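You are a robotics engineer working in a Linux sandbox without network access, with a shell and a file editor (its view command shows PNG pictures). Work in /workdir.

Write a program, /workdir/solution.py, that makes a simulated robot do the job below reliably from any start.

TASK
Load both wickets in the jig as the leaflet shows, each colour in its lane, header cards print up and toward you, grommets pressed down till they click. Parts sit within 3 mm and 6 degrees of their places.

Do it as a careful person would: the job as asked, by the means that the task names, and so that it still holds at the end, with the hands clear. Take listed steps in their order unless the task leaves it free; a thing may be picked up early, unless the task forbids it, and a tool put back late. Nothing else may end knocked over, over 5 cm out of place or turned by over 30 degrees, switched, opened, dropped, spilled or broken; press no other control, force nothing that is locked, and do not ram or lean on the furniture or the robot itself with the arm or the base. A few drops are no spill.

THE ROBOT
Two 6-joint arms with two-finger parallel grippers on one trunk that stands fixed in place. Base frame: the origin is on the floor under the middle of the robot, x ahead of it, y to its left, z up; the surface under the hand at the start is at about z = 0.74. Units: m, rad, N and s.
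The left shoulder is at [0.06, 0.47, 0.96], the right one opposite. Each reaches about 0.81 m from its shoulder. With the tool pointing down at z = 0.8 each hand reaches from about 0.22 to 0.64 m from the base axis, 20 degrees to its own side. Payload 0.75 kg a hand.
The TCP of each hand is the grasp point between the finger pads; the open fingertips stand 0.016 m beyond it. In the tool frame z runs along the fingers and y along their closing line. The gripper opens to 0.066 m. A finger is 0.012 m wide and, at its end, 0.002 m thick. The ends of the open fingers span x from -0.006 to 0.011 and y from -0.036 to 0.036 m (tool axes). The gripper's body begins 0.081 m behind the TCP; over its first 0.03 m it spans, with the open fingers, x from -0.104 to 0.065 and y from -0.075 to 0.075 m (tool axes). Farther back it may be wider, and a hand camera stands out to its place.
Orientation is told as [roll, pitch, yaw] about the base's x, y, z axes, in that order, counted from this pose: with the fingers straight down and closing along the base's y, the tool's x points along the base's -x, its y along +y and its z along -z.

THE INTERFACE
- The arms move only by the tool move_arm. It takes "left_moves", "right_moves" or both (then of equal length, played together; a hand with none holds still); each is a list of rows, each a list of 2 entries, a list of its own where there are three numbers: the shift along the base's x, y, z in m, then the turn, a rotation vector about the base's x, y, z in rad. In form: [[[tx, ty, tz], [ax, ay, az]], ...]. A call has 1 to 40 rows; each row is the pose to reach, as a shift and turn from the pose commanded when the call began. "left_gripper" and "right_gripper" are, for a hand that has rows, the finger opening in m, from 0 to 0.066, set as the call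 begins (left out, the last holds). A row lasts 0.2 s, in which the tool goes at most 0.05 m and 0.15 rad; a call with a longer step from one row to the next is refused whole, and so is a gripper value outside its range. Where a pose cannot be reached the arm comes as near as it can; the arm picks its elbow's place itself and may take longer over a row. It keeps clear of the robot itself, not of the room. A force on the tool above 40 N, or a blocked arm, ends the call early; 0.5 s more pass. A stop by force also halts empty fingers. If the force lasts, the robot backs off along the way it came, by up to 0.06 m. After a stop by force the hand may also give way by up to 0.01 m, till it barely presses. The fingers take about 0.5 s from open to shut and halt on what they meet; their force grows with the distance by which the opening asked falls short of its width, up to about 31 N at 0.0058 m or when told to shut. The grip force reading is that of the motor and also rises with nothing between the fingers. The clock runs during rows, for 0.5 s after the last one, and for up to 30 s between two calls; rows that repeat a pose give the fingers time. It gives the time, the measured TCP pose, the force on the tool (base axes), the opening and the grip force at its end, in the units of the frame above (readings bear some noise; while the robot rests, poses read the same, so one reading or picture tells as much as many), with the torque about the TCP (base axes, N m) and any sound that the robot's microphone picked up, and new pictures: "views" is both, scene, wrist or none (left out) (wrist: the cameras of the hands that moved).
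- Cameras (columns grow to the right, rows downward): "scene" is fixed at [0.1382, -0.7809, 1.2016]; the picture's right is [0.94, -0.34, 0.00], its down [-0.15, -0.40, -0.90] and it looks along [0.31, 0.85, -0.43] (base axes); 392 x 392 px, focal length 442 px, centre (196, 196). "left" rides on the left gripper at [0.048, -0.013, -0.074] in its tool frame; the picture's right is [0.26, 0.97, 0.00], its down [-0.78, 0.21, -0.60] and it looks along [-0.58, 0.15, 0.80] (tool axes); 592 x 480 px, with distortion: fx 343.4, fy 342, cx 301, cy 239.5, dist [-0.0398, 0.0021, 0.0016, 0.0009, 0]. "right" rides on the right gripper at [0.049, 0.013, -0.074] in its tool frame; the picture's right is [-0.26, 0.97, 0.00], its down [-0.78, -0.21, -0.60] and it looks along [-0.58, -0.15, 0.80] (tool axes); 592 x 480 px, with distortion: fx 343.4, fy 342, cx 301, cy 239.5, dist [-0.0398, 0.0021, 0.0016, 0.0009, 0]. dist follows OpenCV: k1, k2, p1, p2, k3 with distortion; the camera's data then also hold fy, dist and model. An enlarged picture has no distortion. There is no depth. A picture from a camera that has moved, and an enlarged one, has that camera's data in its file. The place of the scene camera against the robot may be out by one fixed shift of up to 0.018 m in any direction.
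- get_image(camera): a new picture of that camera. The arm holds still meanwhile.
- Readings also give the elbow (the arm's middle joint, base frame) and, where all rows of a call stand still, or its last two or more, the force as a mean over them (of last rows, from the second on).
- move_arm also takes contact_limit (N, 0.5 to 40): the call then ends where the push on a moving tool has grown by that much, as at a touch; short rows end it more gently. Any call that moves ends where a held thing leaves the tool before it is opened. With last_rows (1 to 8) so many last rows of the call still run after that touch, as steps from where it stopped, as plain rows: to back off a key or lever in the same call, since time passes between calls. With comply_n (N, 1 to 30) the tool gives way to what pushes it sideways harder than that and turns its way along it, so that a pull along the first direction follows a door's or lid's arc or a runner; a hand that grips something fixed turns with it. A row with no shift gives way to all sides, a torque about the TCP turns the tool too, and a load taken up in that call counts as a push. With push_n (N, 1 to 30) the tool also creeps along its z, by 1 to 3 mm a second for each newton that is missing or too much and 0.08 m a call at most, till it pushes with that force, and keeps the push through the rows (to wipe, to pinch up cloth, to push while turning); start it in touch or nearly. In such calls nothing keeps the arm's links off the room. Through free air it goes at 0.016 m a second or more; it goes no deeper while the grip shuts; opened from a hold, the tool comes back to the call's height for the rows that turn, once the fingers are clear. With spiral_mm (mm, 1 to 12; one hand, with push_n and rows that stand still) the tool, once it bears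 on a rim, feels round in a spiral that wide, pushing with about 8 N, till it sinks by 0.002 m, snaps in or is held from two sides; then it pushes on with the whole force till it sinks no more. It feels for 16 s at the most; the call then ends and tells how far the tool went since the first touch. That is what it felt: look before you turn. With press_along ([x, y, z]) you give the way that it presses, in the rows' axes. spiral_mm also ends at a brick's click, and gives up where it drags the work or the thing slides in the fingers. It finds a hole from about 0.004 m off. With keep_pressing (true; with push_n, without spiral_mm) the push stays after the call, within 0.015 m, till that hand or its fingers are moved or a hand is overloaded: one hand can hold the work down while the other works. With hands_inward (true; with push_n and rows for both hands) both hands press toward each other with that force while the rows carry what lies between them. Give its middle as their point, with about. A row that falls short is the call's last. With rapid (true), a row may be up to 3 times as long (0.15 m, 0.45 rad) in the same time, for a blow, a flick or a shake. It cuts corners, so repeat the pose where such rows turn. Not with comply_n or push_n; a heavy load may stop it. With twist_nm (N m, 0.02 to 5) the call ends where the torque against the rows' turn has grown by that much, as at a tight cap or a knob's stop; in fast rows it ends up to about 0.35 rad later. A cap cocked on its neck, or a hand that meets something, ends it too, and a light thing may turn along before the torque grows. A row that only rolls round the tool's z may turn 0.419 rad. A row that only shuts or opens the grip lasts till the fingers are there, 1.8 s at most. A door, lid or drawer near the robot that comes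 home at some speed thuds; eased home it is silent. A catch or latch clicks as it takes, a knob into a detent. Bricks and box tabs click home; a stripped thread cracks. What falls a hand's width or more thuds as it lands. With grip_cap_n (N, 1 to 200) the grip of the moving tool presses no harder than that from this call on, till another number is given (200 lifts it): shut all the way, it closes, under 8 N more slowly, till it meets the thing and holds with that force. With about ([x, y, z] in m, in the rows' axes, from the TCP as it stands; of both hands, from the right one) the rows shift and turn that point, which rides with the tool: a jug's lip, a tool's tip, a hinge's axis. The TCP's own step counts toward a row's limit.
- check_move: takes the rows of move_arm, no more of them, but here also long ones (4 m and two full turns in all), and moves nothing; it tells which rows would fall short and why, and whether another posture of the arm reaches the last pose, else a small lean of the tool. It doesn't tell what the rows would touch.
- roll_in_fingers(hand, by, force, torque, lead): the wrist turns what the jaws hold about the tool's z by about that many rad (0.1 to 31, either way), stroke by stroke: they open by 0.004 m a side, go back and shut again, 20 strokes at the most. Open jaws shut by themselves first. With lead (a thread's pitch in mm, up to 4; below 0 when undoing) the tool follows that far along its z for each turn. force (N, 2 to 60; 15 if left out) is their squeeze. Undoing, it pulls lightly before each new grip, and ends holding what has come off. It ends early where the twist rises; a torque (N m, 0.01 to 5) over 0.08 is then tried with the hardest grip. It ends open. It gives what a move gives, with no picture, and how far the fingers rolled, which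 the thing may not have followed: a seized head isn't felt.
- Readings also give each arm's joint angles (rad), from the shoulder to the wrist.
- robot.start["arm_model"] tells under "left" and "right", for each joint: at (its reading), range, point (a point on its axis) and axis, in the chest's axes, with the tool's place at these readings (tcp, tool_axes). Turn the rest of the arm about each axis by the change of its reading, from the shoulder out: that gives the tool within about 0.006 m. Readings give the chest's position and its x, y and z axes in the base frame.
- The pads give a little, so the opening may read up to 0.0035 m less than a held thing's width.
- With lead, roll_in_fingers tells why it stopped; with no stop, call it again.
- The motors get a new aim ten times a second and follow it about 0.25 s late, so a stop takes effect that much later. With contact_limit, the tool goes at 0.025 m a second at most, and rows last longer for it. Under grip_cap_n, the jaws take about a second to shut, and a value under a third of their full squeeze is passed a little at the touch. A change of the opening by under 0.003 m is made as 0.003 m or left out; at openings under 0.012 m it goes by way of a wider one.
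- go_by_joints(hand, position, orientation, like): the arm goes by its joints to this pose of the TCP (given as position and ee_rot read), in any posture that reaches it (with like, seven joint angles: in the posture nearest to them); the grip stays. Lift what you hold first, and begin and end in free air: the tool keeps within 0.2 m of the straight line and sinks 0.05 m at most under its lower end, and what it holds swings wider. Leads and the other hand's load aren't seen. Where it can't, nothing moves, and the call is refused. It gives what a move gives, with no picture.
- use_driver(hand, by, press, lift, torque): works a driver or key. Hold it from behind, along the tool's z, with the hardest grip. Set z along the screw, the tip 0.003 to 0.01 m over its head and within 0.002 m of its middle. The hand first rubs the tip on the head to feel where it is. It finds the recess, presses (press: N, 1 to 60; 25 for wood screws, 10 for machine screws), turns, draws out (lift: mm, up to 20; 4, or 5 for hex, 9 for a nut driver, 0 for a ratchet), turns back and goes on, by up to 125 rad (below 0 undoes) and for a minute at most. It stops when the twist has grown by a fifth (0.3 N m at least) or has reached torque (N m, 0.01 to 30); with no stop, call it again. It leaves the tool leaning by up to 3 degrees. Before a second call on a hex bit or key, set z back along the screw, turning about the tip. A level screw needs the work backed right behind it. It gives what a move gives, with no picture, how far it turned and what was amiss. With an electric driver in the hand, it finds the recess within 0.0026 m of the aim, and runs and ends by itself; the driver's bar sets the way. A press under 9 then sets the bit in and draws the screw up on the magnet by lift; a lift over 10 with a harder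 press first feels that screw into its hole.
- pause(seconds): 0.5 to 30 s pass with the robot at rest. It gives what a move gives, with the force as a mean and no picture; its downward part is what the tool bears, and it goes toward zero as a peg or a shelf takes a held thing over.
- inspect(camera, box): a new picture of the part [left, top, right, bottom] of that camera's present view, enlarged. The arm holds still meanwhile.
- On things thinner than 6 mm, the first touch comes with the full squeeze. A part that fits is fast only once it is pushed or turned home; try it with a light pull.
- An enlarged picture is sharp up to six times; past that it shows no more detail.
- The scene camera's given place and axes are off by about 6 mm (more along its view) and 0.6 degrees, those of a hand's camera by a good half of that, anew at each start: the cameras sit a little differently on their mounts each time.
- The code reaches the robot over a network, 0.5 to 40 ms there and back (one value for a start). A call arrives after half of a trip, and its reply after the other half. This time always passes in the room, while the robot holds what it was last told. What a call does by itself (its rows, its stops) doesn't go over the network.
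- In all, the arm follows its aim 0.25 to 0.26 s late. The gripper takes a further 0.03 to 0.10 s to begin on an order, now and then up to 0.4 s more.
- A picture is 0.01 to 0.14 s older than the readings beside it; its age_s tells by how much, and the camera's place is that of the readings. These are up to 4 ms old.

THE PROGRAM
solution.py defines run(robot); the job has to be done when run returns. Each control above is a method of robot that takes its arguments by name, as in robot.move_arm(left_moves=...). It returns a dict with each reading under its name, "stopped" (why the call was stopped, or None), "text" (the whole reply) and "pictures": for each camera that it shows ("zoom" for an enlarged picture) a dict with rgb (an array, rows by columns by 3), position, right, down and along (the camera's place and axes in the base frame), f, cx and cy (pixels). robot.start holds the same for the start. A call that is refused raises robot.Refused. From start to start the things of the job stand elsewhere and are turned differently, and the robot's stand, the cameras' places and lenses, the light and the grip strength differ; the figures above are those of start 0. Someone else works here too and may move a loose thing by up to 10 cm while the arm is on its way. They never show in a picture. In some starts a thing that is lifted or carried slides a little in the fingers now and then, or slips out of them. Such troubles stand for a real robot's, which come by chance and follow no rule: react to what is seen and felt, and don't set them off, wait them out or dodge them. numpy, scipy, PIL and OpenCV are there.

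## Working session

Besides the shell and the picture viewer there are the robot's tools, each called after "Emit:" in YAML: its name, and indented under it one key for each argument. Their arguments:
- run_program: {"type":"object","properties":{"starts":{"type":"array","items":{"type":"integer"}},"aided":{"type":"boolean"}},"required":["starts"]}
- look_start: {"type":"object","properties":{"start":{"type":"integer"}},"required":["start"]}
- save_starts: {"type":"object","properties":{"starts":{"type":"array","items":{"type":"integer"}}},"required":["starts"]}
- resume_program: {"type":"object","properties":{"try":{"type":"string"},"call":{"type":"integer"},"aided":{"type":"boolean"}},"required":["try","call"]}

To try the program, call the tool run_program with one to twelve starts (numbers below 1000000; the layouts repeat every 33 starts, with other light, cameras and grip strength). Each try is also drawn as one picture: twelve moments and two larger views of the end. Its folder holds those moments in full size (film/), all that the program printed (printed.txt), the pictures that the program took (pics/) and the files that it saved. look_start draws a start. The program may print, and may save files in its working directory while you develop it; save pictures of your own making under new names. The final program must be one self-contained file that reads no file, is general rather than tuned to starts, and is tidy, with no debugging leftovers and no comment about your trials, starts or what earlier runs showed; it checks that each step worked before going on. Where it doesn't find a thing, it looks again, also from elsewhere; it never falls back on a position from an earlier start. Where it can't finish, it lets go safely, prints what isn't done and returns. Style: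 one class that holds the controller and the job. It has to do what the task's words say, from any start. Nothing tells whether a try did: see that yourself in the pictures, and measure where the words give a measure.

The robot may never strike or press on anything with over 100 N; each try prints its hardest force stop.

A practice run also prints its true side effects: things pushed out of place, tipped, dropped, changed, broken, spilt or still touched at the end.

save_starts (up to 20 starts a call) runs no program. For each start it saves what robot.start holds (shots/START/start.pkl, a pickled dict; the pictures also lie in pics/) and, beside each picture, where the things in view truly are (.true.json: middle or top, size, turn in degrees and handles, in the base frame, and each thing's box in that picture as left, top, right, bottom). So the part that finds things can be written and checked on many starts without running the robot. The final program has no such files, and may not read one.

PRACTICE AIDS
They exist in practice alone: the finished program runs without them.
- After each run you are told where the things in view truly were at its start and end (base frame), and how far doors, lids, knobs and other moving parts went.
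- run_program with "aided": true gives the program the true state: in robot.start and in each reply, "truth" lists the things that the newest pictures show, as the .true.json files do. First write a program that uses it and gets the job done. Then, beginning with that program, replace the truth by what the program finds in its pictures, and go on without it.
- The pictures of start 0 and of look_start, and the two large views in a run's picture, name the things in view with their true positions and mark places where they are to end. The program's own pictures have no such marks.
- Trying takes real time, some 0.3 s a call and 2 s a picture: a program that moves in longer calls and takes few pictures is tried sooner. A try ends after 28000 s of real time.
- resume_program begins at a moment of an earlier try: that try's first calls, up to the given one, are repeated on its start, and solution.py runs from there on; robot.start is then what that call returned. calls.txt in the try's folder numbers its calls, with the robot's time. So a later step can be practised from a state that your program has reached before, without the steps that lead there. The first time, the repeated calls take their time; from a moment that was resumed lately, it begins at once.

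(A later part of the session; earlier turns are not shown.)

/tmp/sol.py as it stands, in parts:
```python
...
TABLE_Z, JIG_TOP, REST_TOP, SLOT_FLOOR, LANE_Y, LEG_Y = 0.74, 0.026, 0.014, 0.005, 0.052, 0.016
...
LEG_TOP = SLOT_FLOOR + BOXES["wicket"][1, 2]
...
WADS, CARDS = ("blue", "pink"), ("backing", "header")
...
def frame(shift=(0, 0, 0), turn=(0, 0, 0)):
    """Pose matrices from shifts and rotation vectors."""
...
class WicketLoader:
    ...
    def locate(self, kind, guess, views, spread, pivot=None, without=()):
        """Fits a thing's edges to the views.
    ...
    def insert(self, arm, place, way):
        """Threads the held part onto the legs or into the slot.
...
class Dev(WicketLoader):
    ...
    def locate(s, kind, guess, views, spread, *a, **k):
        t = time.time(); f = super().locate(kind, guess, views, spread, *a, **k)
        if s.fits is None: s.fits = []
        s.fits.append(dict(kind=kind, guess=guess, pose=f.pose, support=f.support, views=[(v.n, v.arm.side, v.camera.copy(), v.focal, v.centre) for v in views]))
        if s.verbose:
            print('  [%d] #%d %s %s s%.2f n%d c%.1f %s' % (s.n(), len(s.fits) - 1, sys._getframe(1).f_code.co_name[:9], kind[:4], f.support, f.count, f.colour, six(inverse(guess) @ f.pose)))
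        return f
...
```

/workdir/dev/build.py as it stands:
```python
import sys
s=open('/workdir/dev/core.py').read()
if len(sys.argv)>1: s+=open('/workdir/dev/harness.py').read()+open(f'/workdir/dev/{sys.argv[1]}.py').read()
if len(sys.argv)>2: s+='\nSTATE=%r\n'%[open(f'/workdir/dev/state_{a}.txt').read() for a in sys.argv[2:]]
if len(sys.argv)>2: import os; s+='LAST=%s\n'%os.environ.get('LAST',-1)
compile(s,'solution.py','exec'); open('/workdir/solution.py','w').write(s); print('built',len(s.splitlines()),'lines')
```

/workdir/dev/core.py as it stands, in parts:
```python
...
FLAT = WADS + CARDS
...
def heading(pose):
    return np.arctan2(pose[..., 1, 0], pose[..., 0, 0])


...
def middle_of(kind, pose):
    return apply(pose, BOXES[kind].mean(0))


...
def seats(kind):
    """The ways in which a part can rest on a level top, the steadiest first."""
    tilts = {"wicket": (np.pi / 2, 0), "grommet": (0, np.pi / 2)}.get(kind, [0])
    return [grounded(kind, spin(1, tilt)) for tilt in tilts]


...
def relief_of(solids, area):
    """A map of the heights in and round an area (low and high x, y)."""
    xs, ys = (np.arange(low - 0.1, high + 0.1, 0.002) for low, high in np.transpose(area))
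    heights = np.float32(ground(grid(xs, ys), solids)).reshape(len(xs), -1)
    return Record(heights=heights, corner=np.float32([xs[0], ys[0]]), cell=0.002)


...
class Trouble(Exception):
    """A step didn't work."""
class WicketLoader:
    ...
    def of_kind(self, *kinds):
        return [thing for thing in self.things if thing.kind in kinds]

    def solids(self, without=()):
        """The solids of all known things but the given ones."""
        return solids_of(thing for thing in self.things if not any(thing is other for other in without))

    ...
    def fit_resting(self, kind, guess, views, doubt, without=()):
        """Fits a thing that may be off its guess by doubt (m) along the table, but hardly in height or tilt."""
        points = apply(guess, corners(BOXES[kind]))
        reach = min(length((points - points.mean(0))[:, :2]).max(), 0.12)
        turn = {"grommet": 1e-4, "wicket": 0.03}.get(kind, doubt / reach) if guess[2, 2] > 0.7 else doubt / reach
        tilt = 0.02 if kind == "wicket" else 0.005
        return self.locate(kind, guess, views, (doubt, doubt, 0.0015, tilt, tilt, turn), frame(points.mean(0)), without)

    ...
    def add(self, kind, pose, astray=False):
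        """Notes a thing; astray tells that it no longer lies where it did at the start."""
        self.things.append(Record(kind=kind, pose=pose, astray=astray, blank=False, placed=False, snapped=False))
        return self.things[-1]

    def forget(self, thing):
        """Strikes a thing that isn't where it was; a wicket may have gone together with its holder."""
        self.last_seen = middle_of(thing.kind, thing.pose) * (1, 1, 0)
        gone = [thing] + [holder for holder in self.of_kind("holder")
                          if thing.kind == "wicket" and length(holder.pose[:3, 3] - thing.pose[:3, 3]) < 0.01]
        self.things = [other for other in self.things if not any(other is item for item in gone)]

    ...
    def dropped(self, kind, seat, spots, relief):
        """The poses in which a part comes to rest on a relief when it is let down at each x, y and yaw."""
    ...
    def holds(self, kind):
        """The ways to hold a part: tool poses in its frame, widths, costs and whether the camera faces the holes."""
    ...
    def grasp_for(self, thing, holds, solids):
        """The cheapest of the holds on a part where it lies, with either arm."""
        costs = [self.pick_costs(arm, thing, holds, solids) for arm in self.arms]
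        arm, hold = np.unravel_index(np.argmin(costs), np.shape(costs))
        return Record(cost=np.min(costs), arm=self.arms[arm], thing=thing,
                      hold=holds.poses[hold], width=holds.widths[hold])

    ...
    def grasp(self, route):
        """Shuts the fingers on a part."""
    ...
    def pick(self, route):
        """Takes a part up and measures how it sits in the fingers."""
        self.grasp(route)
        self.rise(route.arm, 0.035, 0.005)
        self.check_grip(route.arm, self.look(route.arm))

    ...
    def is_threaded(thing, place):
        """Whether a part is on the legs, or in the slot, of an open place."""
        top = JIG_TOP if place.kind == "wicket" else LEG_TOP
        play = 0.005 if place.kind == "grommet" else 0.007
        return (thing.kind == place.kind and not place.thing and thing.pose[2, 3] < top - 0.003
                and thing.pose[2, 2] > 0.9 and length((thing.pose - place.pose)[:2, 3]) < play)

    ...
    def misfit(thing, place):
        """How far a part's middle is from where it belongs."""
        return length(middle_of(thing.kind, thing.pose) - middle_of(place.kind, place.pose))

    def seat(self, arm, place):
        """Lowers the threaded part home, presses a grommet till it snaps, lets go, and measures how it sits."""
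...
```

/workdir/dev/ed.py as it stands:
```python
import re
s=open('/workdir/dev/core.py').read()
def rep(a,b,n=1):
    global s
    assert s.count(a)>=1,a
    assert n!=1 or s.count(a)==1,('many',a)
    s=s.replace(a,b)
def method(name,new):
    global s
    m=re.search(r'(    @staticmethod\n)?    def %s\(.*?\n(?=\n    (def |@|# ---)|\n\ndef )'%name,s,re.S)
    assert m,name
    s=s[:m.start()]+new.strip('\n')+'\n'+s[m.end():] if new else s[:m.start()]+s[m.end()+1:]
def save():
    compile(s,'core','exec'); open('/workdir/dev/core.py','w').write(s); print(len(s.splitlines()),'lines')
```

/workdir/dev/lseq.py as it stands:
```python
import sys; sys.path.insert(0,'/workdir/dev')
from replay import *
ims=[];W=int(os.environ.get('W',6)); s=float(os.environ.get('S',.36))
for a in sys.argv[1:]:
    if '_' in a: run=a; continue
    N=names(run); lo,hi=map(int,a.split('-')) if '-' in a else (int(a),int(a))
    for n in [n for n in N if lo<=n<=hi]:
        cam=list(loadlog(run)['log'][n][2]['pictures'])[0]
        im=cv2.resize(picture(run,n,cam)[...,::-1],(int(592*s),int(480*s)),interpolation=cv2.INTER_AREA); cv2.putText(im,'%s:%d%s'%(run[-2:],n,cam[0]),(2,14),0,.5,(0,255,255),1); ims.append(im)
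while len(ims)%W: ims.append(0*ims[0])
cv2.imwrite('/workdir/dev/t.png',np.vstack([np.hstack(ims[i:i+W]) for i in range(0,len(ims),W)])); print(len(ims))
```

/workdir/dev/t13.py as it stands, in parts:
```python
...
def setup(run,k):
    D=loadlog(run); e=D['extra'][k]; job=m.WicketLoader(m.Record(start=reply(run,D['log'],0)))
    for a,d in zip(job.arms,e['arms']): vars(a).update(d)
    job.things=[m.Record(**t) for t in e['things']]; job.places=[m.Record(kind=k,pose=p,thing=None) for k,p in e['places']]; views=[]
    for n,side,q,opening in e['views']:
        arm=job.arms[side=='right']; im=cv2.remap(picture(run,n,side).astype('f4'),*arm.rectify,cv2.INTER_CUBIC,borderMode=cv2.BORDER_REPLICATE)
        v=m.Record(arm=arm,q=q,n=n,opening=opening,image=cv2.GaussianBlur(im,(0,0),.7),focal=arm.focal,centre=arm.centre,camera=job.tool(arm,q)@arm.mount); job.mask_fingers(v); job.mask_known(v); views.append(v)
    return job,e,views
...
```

```bash
cd /workdir && sed -i "s/m.Record(start=reply(run,D\['log'\],0))/m.Record(start=reply(run,D['log'],0),Refused=KeyError)/" dev/t13.py && timeout 570 python dev/t24.py 065 | sed 's/_start/ /'
```

```text
065 1 309 back true t20 | any 0.77 [ 0.2  0.4 -0.7] t20 | rest 0.44 [  5.5   2.4 -30.5] t0 | d -0.33
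065 1 361 back true t20 | any 0.83 [ 0.3  1.  -0.2] t20 | rest 0.37 [  2.3   2.7 -28.4] t0 | d -0.47
065 1 420 back true t0 | any 0.83 [ 0.6  1.3 -1.5] t0 | rest 0.84 [ 0.5  1.3 -1.4] t0 | d 0.01
065 1 487 back true t20 | any 0.79 [ 0.2  1.  -0.8] t20 | rest 0.41 [  5.5   4.2 -31.2] t0 | d -0.38
065 1 525 back true t20 | any 0.86 [ 0.6  1.2 -1.1] t20 | rest 0.38 [  5.7   4.5 -30.9] t0 | d -0.48
065 1 566 back true t20 | any 0.84 [-0.1  0.7 -0.4] t20 | rest 0.48 [  4.9   2.3 -30.1] t0 | d -0.36
065 1 601 back true t20 | any 0.78 [ 0.2  1.2 -0.2] t20 | rest 0.38 [  5.3   4.5 -30.2] t0 | d -0.40
065 1 641 back true t20 | any 0.86 [ 0.4  1.2 -0.1] t20 | rest 0.40 [  5.3   4.4 -30.4] t0 | d -0.46
065 1 685 back true t20 | any 0.83 [ 0.4  1.  -1.1] t20 | rest 0.45 [  5.8   2.5 -30.1] t0 | d -0.39
065 12 229 back true t0 | any 0.83 [ 0.4  0.2 -1.5] t2 | rest 0.82 [ 0.3  0.2 -0.9] t0 | d -0.02
065 12 310 back true t0 | any 0.74 [ 0.2 -0.5  3.7] t6 | rest 0.65 [ 0.2 -0.1  4.5] t0 | d -0.10
065 12 344 back true t0 | any 0.77 [ 0.5 -0.3 -0.9] t6 | rest 0.71 [ 0.5 -0.5 -0.9] t0 | d -0.06
065 15 221 back true t0 | any 0.84 [ 0.6  0.1 -1.1] t1 | rest 0.83 [ 0.6  0.2 -0.9] t1 | d -0.01
065 15 319 back true t0 | any 0.76 [ 0.4 -0.2  1.4] t4 | rest 0.82 [ 0.4 -0.4  0.4] t0 | d 0.06
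065 15 348 back true t0 | any 0.78 [ 0.6 -0.9  3.8] t7 | rest 0.66 [ 0.4 -0.2  1.8] t0 | d -0.12
065 15 375 back true t0 | any 0.76 [0.3 0.1 2.6] t5 | rest 0.70 [ 0.2 -0.1  1.6] t1 | d -0.06
065 15 404 back true t0 | any 0.81 [ 1.4 -0.3  4.1] t7 | rest 0.68 [1.1 0.2 1.7] t0 | d -0.12
065 15 440 back true t0 | any 0.72 [0.4 0.3 2.4] t5 | rest 0.75 [0.2 0.1 0.2] t0 | d 0.03
065 15 470 back true t0 | any 0.88 [ 1.   0.8 -0.5] t2 | rest 0.59 [1.4 0.4 3.5] t0 | d -0.29
065 17 234 back true t0 | any 0.76 [ 0.6  0.5 -1.4] t2 | rest 0.75 [ 0.5  0.5 -1.1] t0 | d -0.01
065 17 314 back true t0 | any 0.77 [-0.5  0.8 -1.8] t2 | rest 0.75 [-0.6  0.9 -1.9] t0 | d -0.02
065 17 372 blue true t0 | any 0.97 [-0.   0.1 -0.2] t0 | rest 0.98 [-0.2  0.1 -0.3] t0 | d 0.00
065 17 463 pink true t0 | any 0.96 [-0.3  0.6 -0.8] t1 | rest 0.97 [-0.5  0.6 -0.9] t1 | d 0.01
065 17 567 blue true t0 | any 0.99 [ 0.4  0.8 -0.4] t2 | rest 0.99 [ 0.5  0.5 -0.3] t0 | d -0.01
065 17 651 pink true t0 | any 1.00 [-0.2  0.6 -1. ] t1 | rest 0.99 [-0.   0.6 -0.9] t0 | d -0.01
065 17 721 head true t0 | any 0.85 [ 0.2 -0.3  2.6] t9 | rest 0.79 [ 0.1  0.1 -0.2] t1 | d -0.06
065 17 854 head true t0 | any 0.90 [ 0.1  0.7 -0.1] t1 | rest 0.89 [ 0.1  0.5 -0.4] t0 | d -0.01
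065 2 218 back true t0 | any 0.83 [ 0.9 -0.3  0.3] t1 | rest 0.80 [ 0.8 -0.2 -0.3] t0 | d -0.03
065 2 269 back true t0 | any 0.74 [ 0.3  0.5 -1.4] t2 | rest 0.73 [ 0.2  0.5 -1.6] t1 | d -0.01
065 2 340 back true t0 | any 0.74 [ 0.6 -0.2 -0.8] t3 | rest 0.75 [ 0.5 -0.  -1.1] t0 | d 0.01
065 2 412 blue true t0 | any 0.99 [ 0.7 -0.3 -0.3] t0 | rest 1.00 [ 0.6 -0.3 -0.4] t0 | d 0.01
065 2 487 pink true t0 | any 0.99 [ 0.5 -0.4 -0.7] t1 | rest 1.00 [ 0.2 -0.4 -1. ] t0 | d 0.01
065 2 569 blue true t0 | any 0.99 [-0.1  0.1 -0.3] t0 | rest 0.96 [-0.   0.  -0.3] t0 | d -0.03
065 2 633 pink true t0 | any 0.99 [ 0.5  0.4 -0.5] t0 | rest 0.99 [ 0.5  0.4 -0.4] t0 | d -0.00
065 2 735 head true t61 | any 0.92 [0.8 0.3 0.6] t62 | rest 0.40 [ 10.1  -2.  -17.8] t0 | d -0.52
065 2 780 head true t180 | any 0.95 [ 1.2  0.5 -0.3] t1 | rest 0.95 [ 1.2  0.5 -0.4] t0 | d -0.00
065 2 826 head true t0 | any 0.91 [ 0.7  0.1 -0.4] t1 | rest 0.91 [ 0.7  0.1 -0.5] t0 | d -0.00
065 2 949 head true t0 | any 0.88 [ 0.6 -0.7  1.3] t6 | rest 0.95 [ 0.5 -0.3  0.1] t0 | d 0.07
065 2 977 head true t0 | any 0.95 [ 0.2 -0.   0.4] t1 | rest 0.96 [ 0.2 -0.1  0.2] t1 | d 0.01
065 3 257 back true t0 | any 0.78 [ 0.7  0.2 -1.1] t2 | rest 0.78 [ 0.6  0.3 -0.8] t1 | d -0.01
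065 3 347 back true t0 | any 0.83 [ 0.2 -0.3 -1.1] t1 | rest 0.83 [ 0.2 -0.2 -1. ] t0 | d 0.00
065 3 383 back true t0 | any 0.78 [ 0.6  0.1 -1. ] t2 | rest 0.78 [ 0.5  0.2 -0.9] t1 | d -0.00
065 3 456 blue true t0 | any 1.00 [-0.1  0.2 -0.5] t0 | rest 1.00 [-0.2  0.3 -0.7] t1 | d 0.00
065 3 529 pink true t0 | any 1.00 [ 0.4 -0.  -0.3] t0 | rest 1.00 [ 0.3 -0.1 -0.4] t1 | d 0.00
065 3 602 blue true t0 | any 0.95 [-0.1  0.3 -0.4] t1 | rest 0.95 [ 0.1  0.2 -0.4] t0 | d 0.00
065 3 694 pink true t0 | any 0.85 [-1.3 -0.3 -1.3] t0 | rest 0.85 [-1.3 -0.3 -1.2] t0 | d -0.00
065 3 739 pink true t0 | any 0.94 [ 0.  -0.2 -0.8] t0 | rest 0.93 [ 0.  -0.2 -0.8] t0 | d -0.01
065 3 845 head true t0 | any 0.80 [ 0.8 -1.   2.5] t13 | rest 0.80 [ 1.  -0.6 -1. ] t1 | d 0.00
065 3 861 head true t0 | any 0.83 [ 0.9 -1.1  2.9] t12 | rest 0.80 [ 0.9 -0.6 -0.5] t0 | d -0.03
065 3 877 head true t0 | any 0.83 [ 0.8 -1.4  2.9] t11 | rest 0.79 [ 0.9 -0.8 -0.5] t0 | d -0.04
065 3 892 head true t0 | any 0.76 [ 0.8 -1.   2.4] t12 | rest 0.68 [ 0.9 -0.3 -1. ] t0 | d -0.08
065 3 987 head true t0 | any 0.78 [ 0.5 -1.5  3.4] t10 | rest 0.82 [ 0.5 -0.7 -0.1] t0 | d 0.04
065 5 354 back true t0 | any 0.73 [ 0.3  0.9 -1.2] t2 | rest 0.73 [ 0.2  1.  -0.7] t0 | d -0.00
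065 5 420 back true t0 | any 0.76 [ 1.  -0.8 -0.4] t0 | rest 0.76 [ 1.1 -0.8 -0.3] t0 | d 0.00
065 5 481 blue true t0 | any 0.98 [ 0.5  0.2 -0.2] t2 | rest 0.98 [ 0.1  0.1 -0.2] t0 | d -0.00
065 5 546 pink true t0 | any 0.95 [ 0.6  0.3 -0.3] t0 | rest 0.95 [ 0.6  0.3 -0.4] t0 | d 0.00
065 5 652 blue true t0 | any 0.99 [-0.7  0.3 -0.5] t1 | rest 1.00 [-0.3  0.2 -0.5] t0 | d 0.01
065 5 716 pink true t15 | any 0.97 [ 0.5 -0.2 -0.9] t15 | rest 0.39 [  1.6   0.7 -23.6] t0 | d -0.58
065 5 897 head true t0 | any 0.89 [ 0.1  0.  -0.5] t1 | rest 0.89 [ 0.1  0.2 -0.6] t1 | d 0.00
065 5 1013 head true t0 | any 0.72 [0.7 0.7 2.5] t8 | rest 0.77 [ 0.5  0.4 -0.2] t0 | d 0.05
065 8 281 back true t0 | any 0.80 [ 0.1  0.3 -0.9] t3 | rest 0.78 [ 0.1  0.3 -0.8] t0 | d -0.02
```

```bash
cd /workdir && cat > /tmp/p.py <<'EOF'
import sys; sys.path.insert(0,'/workdir/dev')
import ed
from ed import rep, method, save
rep('''        tilt = 0.02 if kind == "wicket" else 0.005
        return self.locate(kind, guess, views, (doubt, doubt, 0.0015, tilt, tilt, turn), frame(points.mean(0)), without)
''','''        tilt = 0.02 if kind == "wicket" else 0.005
        rise = 0.0005 if kind in CARDS and guess[2, 3] > JIG_TOP - 0.004 else 0.0015  # heights are surest on the jig
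        return self.locate(kind, guess, views, (doubt, doubt, rise, tilt, tilt, turn), frame(points.mean(0)), without)
''')
save()
EOF
python /tmp/p.py && timeout 570 python dev/t24.py 065 | sed 's/_start/ /' | grep -v "blue\|pink\|true t20"
```

```text
1953 lines
065 1 420 back true t0 | any 0.83 [ 0.6  1.3 -1.5] t0 | rest 0.78 [ 0.6  1.2 -0. ] t0 | d -0.05
065 12 229 back true t0 | any 0.83 [ 0.4  0.2 -1.5] t2 | rest 0.78 [ 0.3  0.2 -0. ] t0 | d -0.06
065 12 310 back true t0 | any 0.74 [ 0.2 -0.5  3.7] t6 | rest 0.67 [ 0.3 -0.4  1.2] t0 | d -0.08
065 12 344 back true t0 | any 0.77 [ 0.5 -0.3 -0.9] t6 | rest 0.72 [ 0.5 -0.2  0.2] t0 | d -0.05
065 15 221 back true t0 | any 0.84 [ 0.6  0.1 -1.1] t1 | rest 0.82 [ 0.5  0.1 -0.5] t1 | d -0.02
065 15 319 back true t0 | any 0.76 [ 0.4 -0.2  1.4] t4 | rest 0.83 [ 0.3 -0.4  0.3] t0 | d 0.07
065 15 348 back true t0 | any 0.78 [ 0.6 -0.9  3.8] t7 | rest 0.77 [ 0.2 -0.2  0.5] t0 | d -0.01
065 15 375 back true t0 | any 0.76 [0.3 0.1 2.6] t5 | rest 0.73 [ 0.1 -0.1  0.5] t1 | d -0.02
065 15 404 back true t0 | any 0.81 [ 1.4 -0.3  4.1] t7 | rest 0.76 [0.9 0.5 0.1] t0 | d -0.04
065 15 440 back true t0 | any 0.72 [0.4 0.3 2.4] t5 | rest 0.74 [0.2 0.1 0.3] t0 | d 0.03
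065 15 470 back true t0 | any 0.88 [ 1.   0.8 -0.5] t2 | rest 0.72 [1.  0.7 0.5] t0 | d -0.16
065 17 234 back true t0 | any 0.76 [ 0.6  0.5 -1.4] t2 | rest 0.75 [ 0.4  0.5 -0.5] t0 | d -0.02
065 17 314 back true t0 | any 0.77 [-0.5  0.8 -1.8] t2 | rest 0.76 [-0.6  0.8 -0.7] t0 | d -0.01
065 17 721 head true t0 | any 0.85 [ 0.2 -0.3  2.6] t9 | rest 0.81 [ 0.1  0.1 -0.2] t1 | d -0.04
065 17 854 head true t0 | any 0.90 [ 0.1  0.7 -0.1] t1 | rest 0.88 [ 0.1  0.5 -0.4] t0 | d -0.02
065 2 218 back true t0 | any 0.83 [ 0.9 -0.3  0.3] t1 | rest 0.80 [ 0.7 -0.3 -0.1] t0 | d -0.03
065 2 269 back true t0 | any 0.74 [ 0.3  0.5 -1.4] t2 | rest 0.77 [ 0.2  0.4 -0.5] t1 | d 0.03
065 2 340 back true t0 | any 0.74 [ 0.6 -0.2 -0.8] t3 | rest 0.71 [ 0.6 -0.2 -0.1] t0 | d -0.02
065 2 735 head true t61 | any 0.92 [0.8 0.3 0.6] t62 | rest 0.41 [ 10.1  -1.5 -17.5] t0 | d -0.51
065 2 780 head true t180 | any 0.95 [ 1.2  0.5 -0.3] t1 | rest 0.95 [ 1.2  0.5 -0.4] t0 | d -0.00
065 2 826 head true t0 | any 0.91 [ 0.7  0.1 -0.4] t1 | rest 0.91 [ 0.7  0.1 -0.5] t0 | d -0.00
065 2 949 head true t0 | any 0.88 [ 0.6 -0.7  1.3] t6 | rest 0.95 [ 0.5 -0.3  0.1] t0 | d 0.07
065 2 977 head true t0 | any 0.95 [ 0.2 -0.   0.4] t1 | rest 0.96 [ 0.2 -0.1  0.1] t1 | d 0.01
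065 3 257 back true t0 | any 0.78 [ 0.7  0.2 -1.1] t2 | rest 0.76 [ 0.6  0.3 -0.3] t0 | d -0.02
065 3 347 back true t0 | any 0.83 [ 0.2 -0.3 -1.1] t1 | rest 0.83 [ 0.2 -0.2 -0.7] t0 | d -0.00
065 3 383 back true t0 | any 0.78 [ 0.6  0.1 -1. ] t2 | rest 0.76 [ 0.5  0.1 -0.3] t1 | d -0.03
065 3 845 head true t0 | any 0.80 [ 0.8 -1.   2.5] t13 | rest 0.80 [ 1.  -0.5 -0.8] t1 | d 0.00
065 3 861 head true t0 | any 0.83 [ 0.9 -1.1  2.9] t12 | rest 0.79 [ 0.9 -0.8 -0.5] t0 | d -0.04
065 3 877 head true t0 | any 0.83 [ 0.8 -1.4  2.9] t11 | rest 0.79 [ 0.9 -1.2 -0.4] t0 | d -0.04
065 3 892 head true t0 | any 0.76 [ 0.8 -1.   2.4] t12 | rest 0.77 [ 0.9 -0.7 -0.5] t0 | d 0.01
065 3 987 head true t0 | any 0.78 [ 0.5 -1.5  3.4] t10 | rest 0.80 [ 0.5 -0.6 -0.1] t0 | d 0.03
065 5 354 back true t0 | any 0.73 [ 0.3  0.9 -1.2] t2 | rest 0.72 [ 0.2  0.9 -0. ] t0 | d -0.01
065 5 420 back true t0 | any 0.76 [ 1.  -0.8 -0.4] t0 | rest 0.73 [ 1.1 -0.8  0.1] t0 | d -0.03
065 5 897 head true t0 | any 0.89 [ 0.1  0.  -0.5] t1 | rest 0.89 [ 0.1  0.1 -0.5] t1 | d 0.00
065 5 1013 head true t0 | any 0.72 [0.7 0.7 2.5] t8 | rest 0.77 [ 0.5  0.4 -0.2] t0 | d 0.05
065 8 281 back true t0 | any 0.80 [ 0.1  0.3 -0.9] t3 | rest 0.78 [0.  0.3 0. ] t0 | d -0.02
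```

```bash
cd /workdir && grep -n PRINT runs/065_start{2,3,5,17}/dev.txt | tr '\n' ' '; S=0.7 W=3 python dev/lseq.py 065_start2 731-739 750-760
```

```text
runs/065_start2/dev.txt:68:  [693] PRINT 0.106 1.00 runs/065_start2/dev.txt:77:  [739] PRINT 0.011 0.74 runs/065_start2/dev.txt:86:  [784] PRINT 0.005 1.00 runs/065_start2/dev.txt:95:  [830] PRINT 0.168 1.00 runs/065_start2/dev.txt:99:  [877] PRINT 0.094 1.00 runs/065_start2/dev.txt:102:  [907] PRINT 0.154 1.00 runs/065_start2/dev.txt:110:  [954] PRINT 0.016 1.00 runs/065_start2/dev.txt:116:  [982] PRINT 0.040 1.00 runs/065_start3/dev.txt:80:  [789] PRINT 0.128 1.00 runs/065_start3/dev.txt:103:  [897] PRINT 0.150 1.00 runs/065_start3/dev.txt:106:  [920] PRINT 0.080 1.00 runs/065_start3/dev.txt:109:  [953] PRINT 0.160 1.00 runs/065_start3/dev.txt:116:  [993] PRINT 0.006 1.00 runs/065_start5/dev.txt:69:  [855] PRINT 0.126 1.00 runs/065_start5/dev.txt:77:  [902] PRINT 0.048 1.00 runs/065_start5/dev.txt:80:  [932] PRINT 0.047 1.00 runs/065_start5/dev.txt:83:  [964] PRINT 0.119 1.00 runs/065_start5/dev.txt:91:  [1017] PRINT 0.006 1.00 runs/065_start17/dev.txt:62:  [676] PRINT 0.097 1.00 runs/065_start17/dev.txt:70:  [727] PRINT 0.005 1.00 runs/065_start17/dev.txt:75:  [763] PRINT 0.085 1.00 runs/065_start17/dev.txt:78:  [796] PRINT 0.107 1.00 runs/065_start17/dev.txt:86:  [859] PRINT 0.061 1.00 9
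```

View /workdir/dev/t.png

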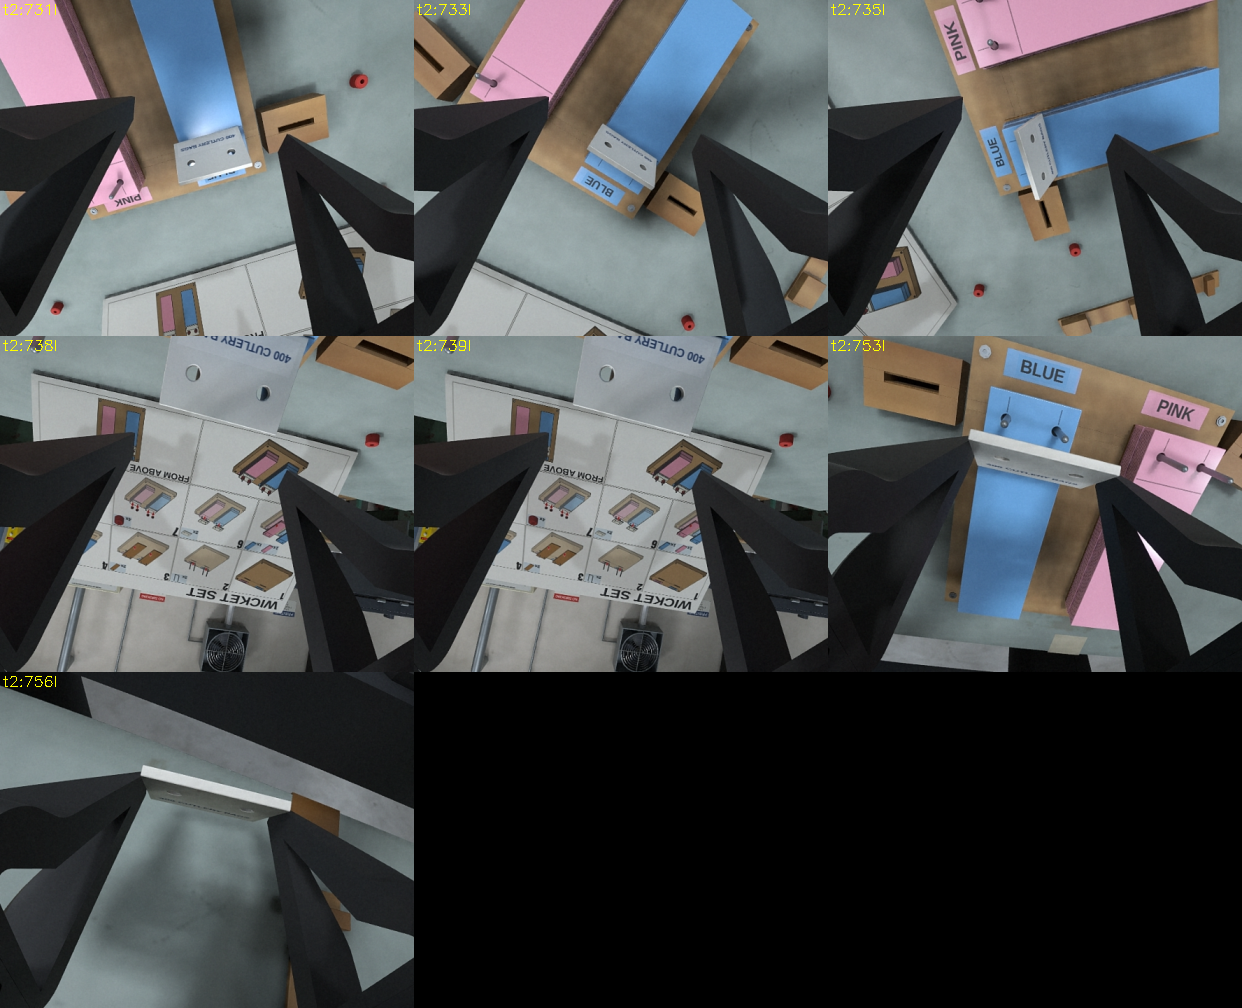

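```bash
cd /workdir && cat > /tmp/p.py <<'EOF'
import sys; sys.path.insert(0,'/workdir/dev')
import ed
from ed import rep, method, save
rep('''            self.add(kind, fit.pose, astray=True)

''','''            self.add(kind, self.let_down(kind, fit, views) if kind in FLAT else fit.pose, astray=True)

    def let_down(self, kind, fit, views):
        """A flat part's pose at rest on what lies under it, unless its free fit, whose tilt is unsure, is far better."""
        middle = middle_of(kind, fit.pose)[:2]
        relief = relief_of(self.solids(without=self.of_kind("wicket", "leaflet")), [middle, middle])
        guess = self.dropped(kind, seats(kind)[0], np.append(middle, heading(fit.pose))[None], relief)[0]
        resting = self.fit_resting(kind, guess, views, 0.002)
        return resting.pose if resting.support > fit.support - 0.2 else fit.pose

''')
rep('''thing.pose[2, 3] < top - 0.003
''','''thing.pose[2, 3] < top - 0.007
''')
rep('''        """Notes that the held part has slipped out."""
        self.forget(arm.held)
        arm.held = None
''','''        """Notes that the held part has slipped out, and may have knocked a wicket."""
        self.forget(arm.held)
        arm.held = None
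        for lane in self.lanes:
            lane.views = []
''')
rep('''        arm, thing, hold = route.arm, route.thing, route.hold
        clear =''','''        arm, thing, hold = route.arm, route.thing, route.hold
        if route.cost == np.inf:
            self.forget(thing)
            raise Trouble(f"the {thing.kind} can't be reached")
        clear =''')
rep('''        if route.cost == np.inf:
            self.forget(thing)
            raise Trouble(f"the {thing.kind} can't be reached")
        self.pick(route)
''','''        self.pick(route)
''')
rep('''        self.pick(Record(arm=self.arms[arm], thing=thing, hold=holds.poses[hold], width=holds.widths[hold]))
''','''        self.pick(Record(cost=costs.min(), arm=self.arms[arm], thing=thing,
                         hold=holds.poses[hold], width=holds.widths[hold]))
''')
rep('''            if self.is_threaded(thing, place):
                route = self.grasp_for(thing, self.holds(thing.kind), self.solids(without=[thing]))
                self.grasp(route)
                self.seat(route.arm, place)
                return thing.placed
''','''            if self.is_threaded(thing, place):
                if thing.kind in FLAT and self.misfit(thing, place) < 0.002:  # it has slipped right into its place
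                    thing.placed, place.thing = True, thing
                else:
                    route = self.grasp_for(thing, self.holds(thing.kind), self.solids(without=[thing]))
                    self.grasp(route)
                    self.seat(route.arm, place)
                return thing.placed
''')
save()
EOF
python /tmp/p.py && awk 'length>120' dev/core.py; grep -n "Record(cost\|Record(\*\*vars(self.grasp" dev/core.py
```

```text
1967 lines
        """A flat part's pose at rest on what lies under it, unless its free fit, whose tilt is unsure, is far better."""
1349:        return Record(cost=np.min(costs), arm=self.arms[arm], thing=thing,
1380:            routes.append(Record(cost=costs.min(), arm=arm, hold=hold, way=ways[way], spot=None))
1393:                routes.append(Record(cost=costs[best[0]] + DETOUR, arm=giver, hold=hold, spot=spots[chosen[0]]))
1563:        return Record(**vars(self.grasp_for(thing, pushes, solids)), shift=shift, run_up=slack * way)
1883:        self.pick(Record(cost=costs.min(), arm=self.arms[arm], thing=thing,
```

```bash
cd /workdir && cat > /tmp/p.py <<'EOF'
import sys; sys.path.insert(0,'/workdir/dev')
import ed
from ed import rep, method, save
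rep('''"""A flat part's pose at rest on what lies under it, unless its free fit, whose tilt is unsure, is far better."""''',
    '''"""A flat part's pose at rest on what lies under it, unless the given free fit is far better."""''')
rep('''        top = JIG_TOP if place.kind == "wicket" else LEG_TOP
''','''        top = JIG_TOP - 0.003 if place.kind == "wicket" else LEG_TOP - 0.007
''')
rep('''thing.pose[2, 3] < top - 0.007
''','''thing.pose[2, 3] < top
''')
save()
EOF
python /tmp/p.py && python dev/build.py e14
```

```text
1967 lines
built 2145 lines
```

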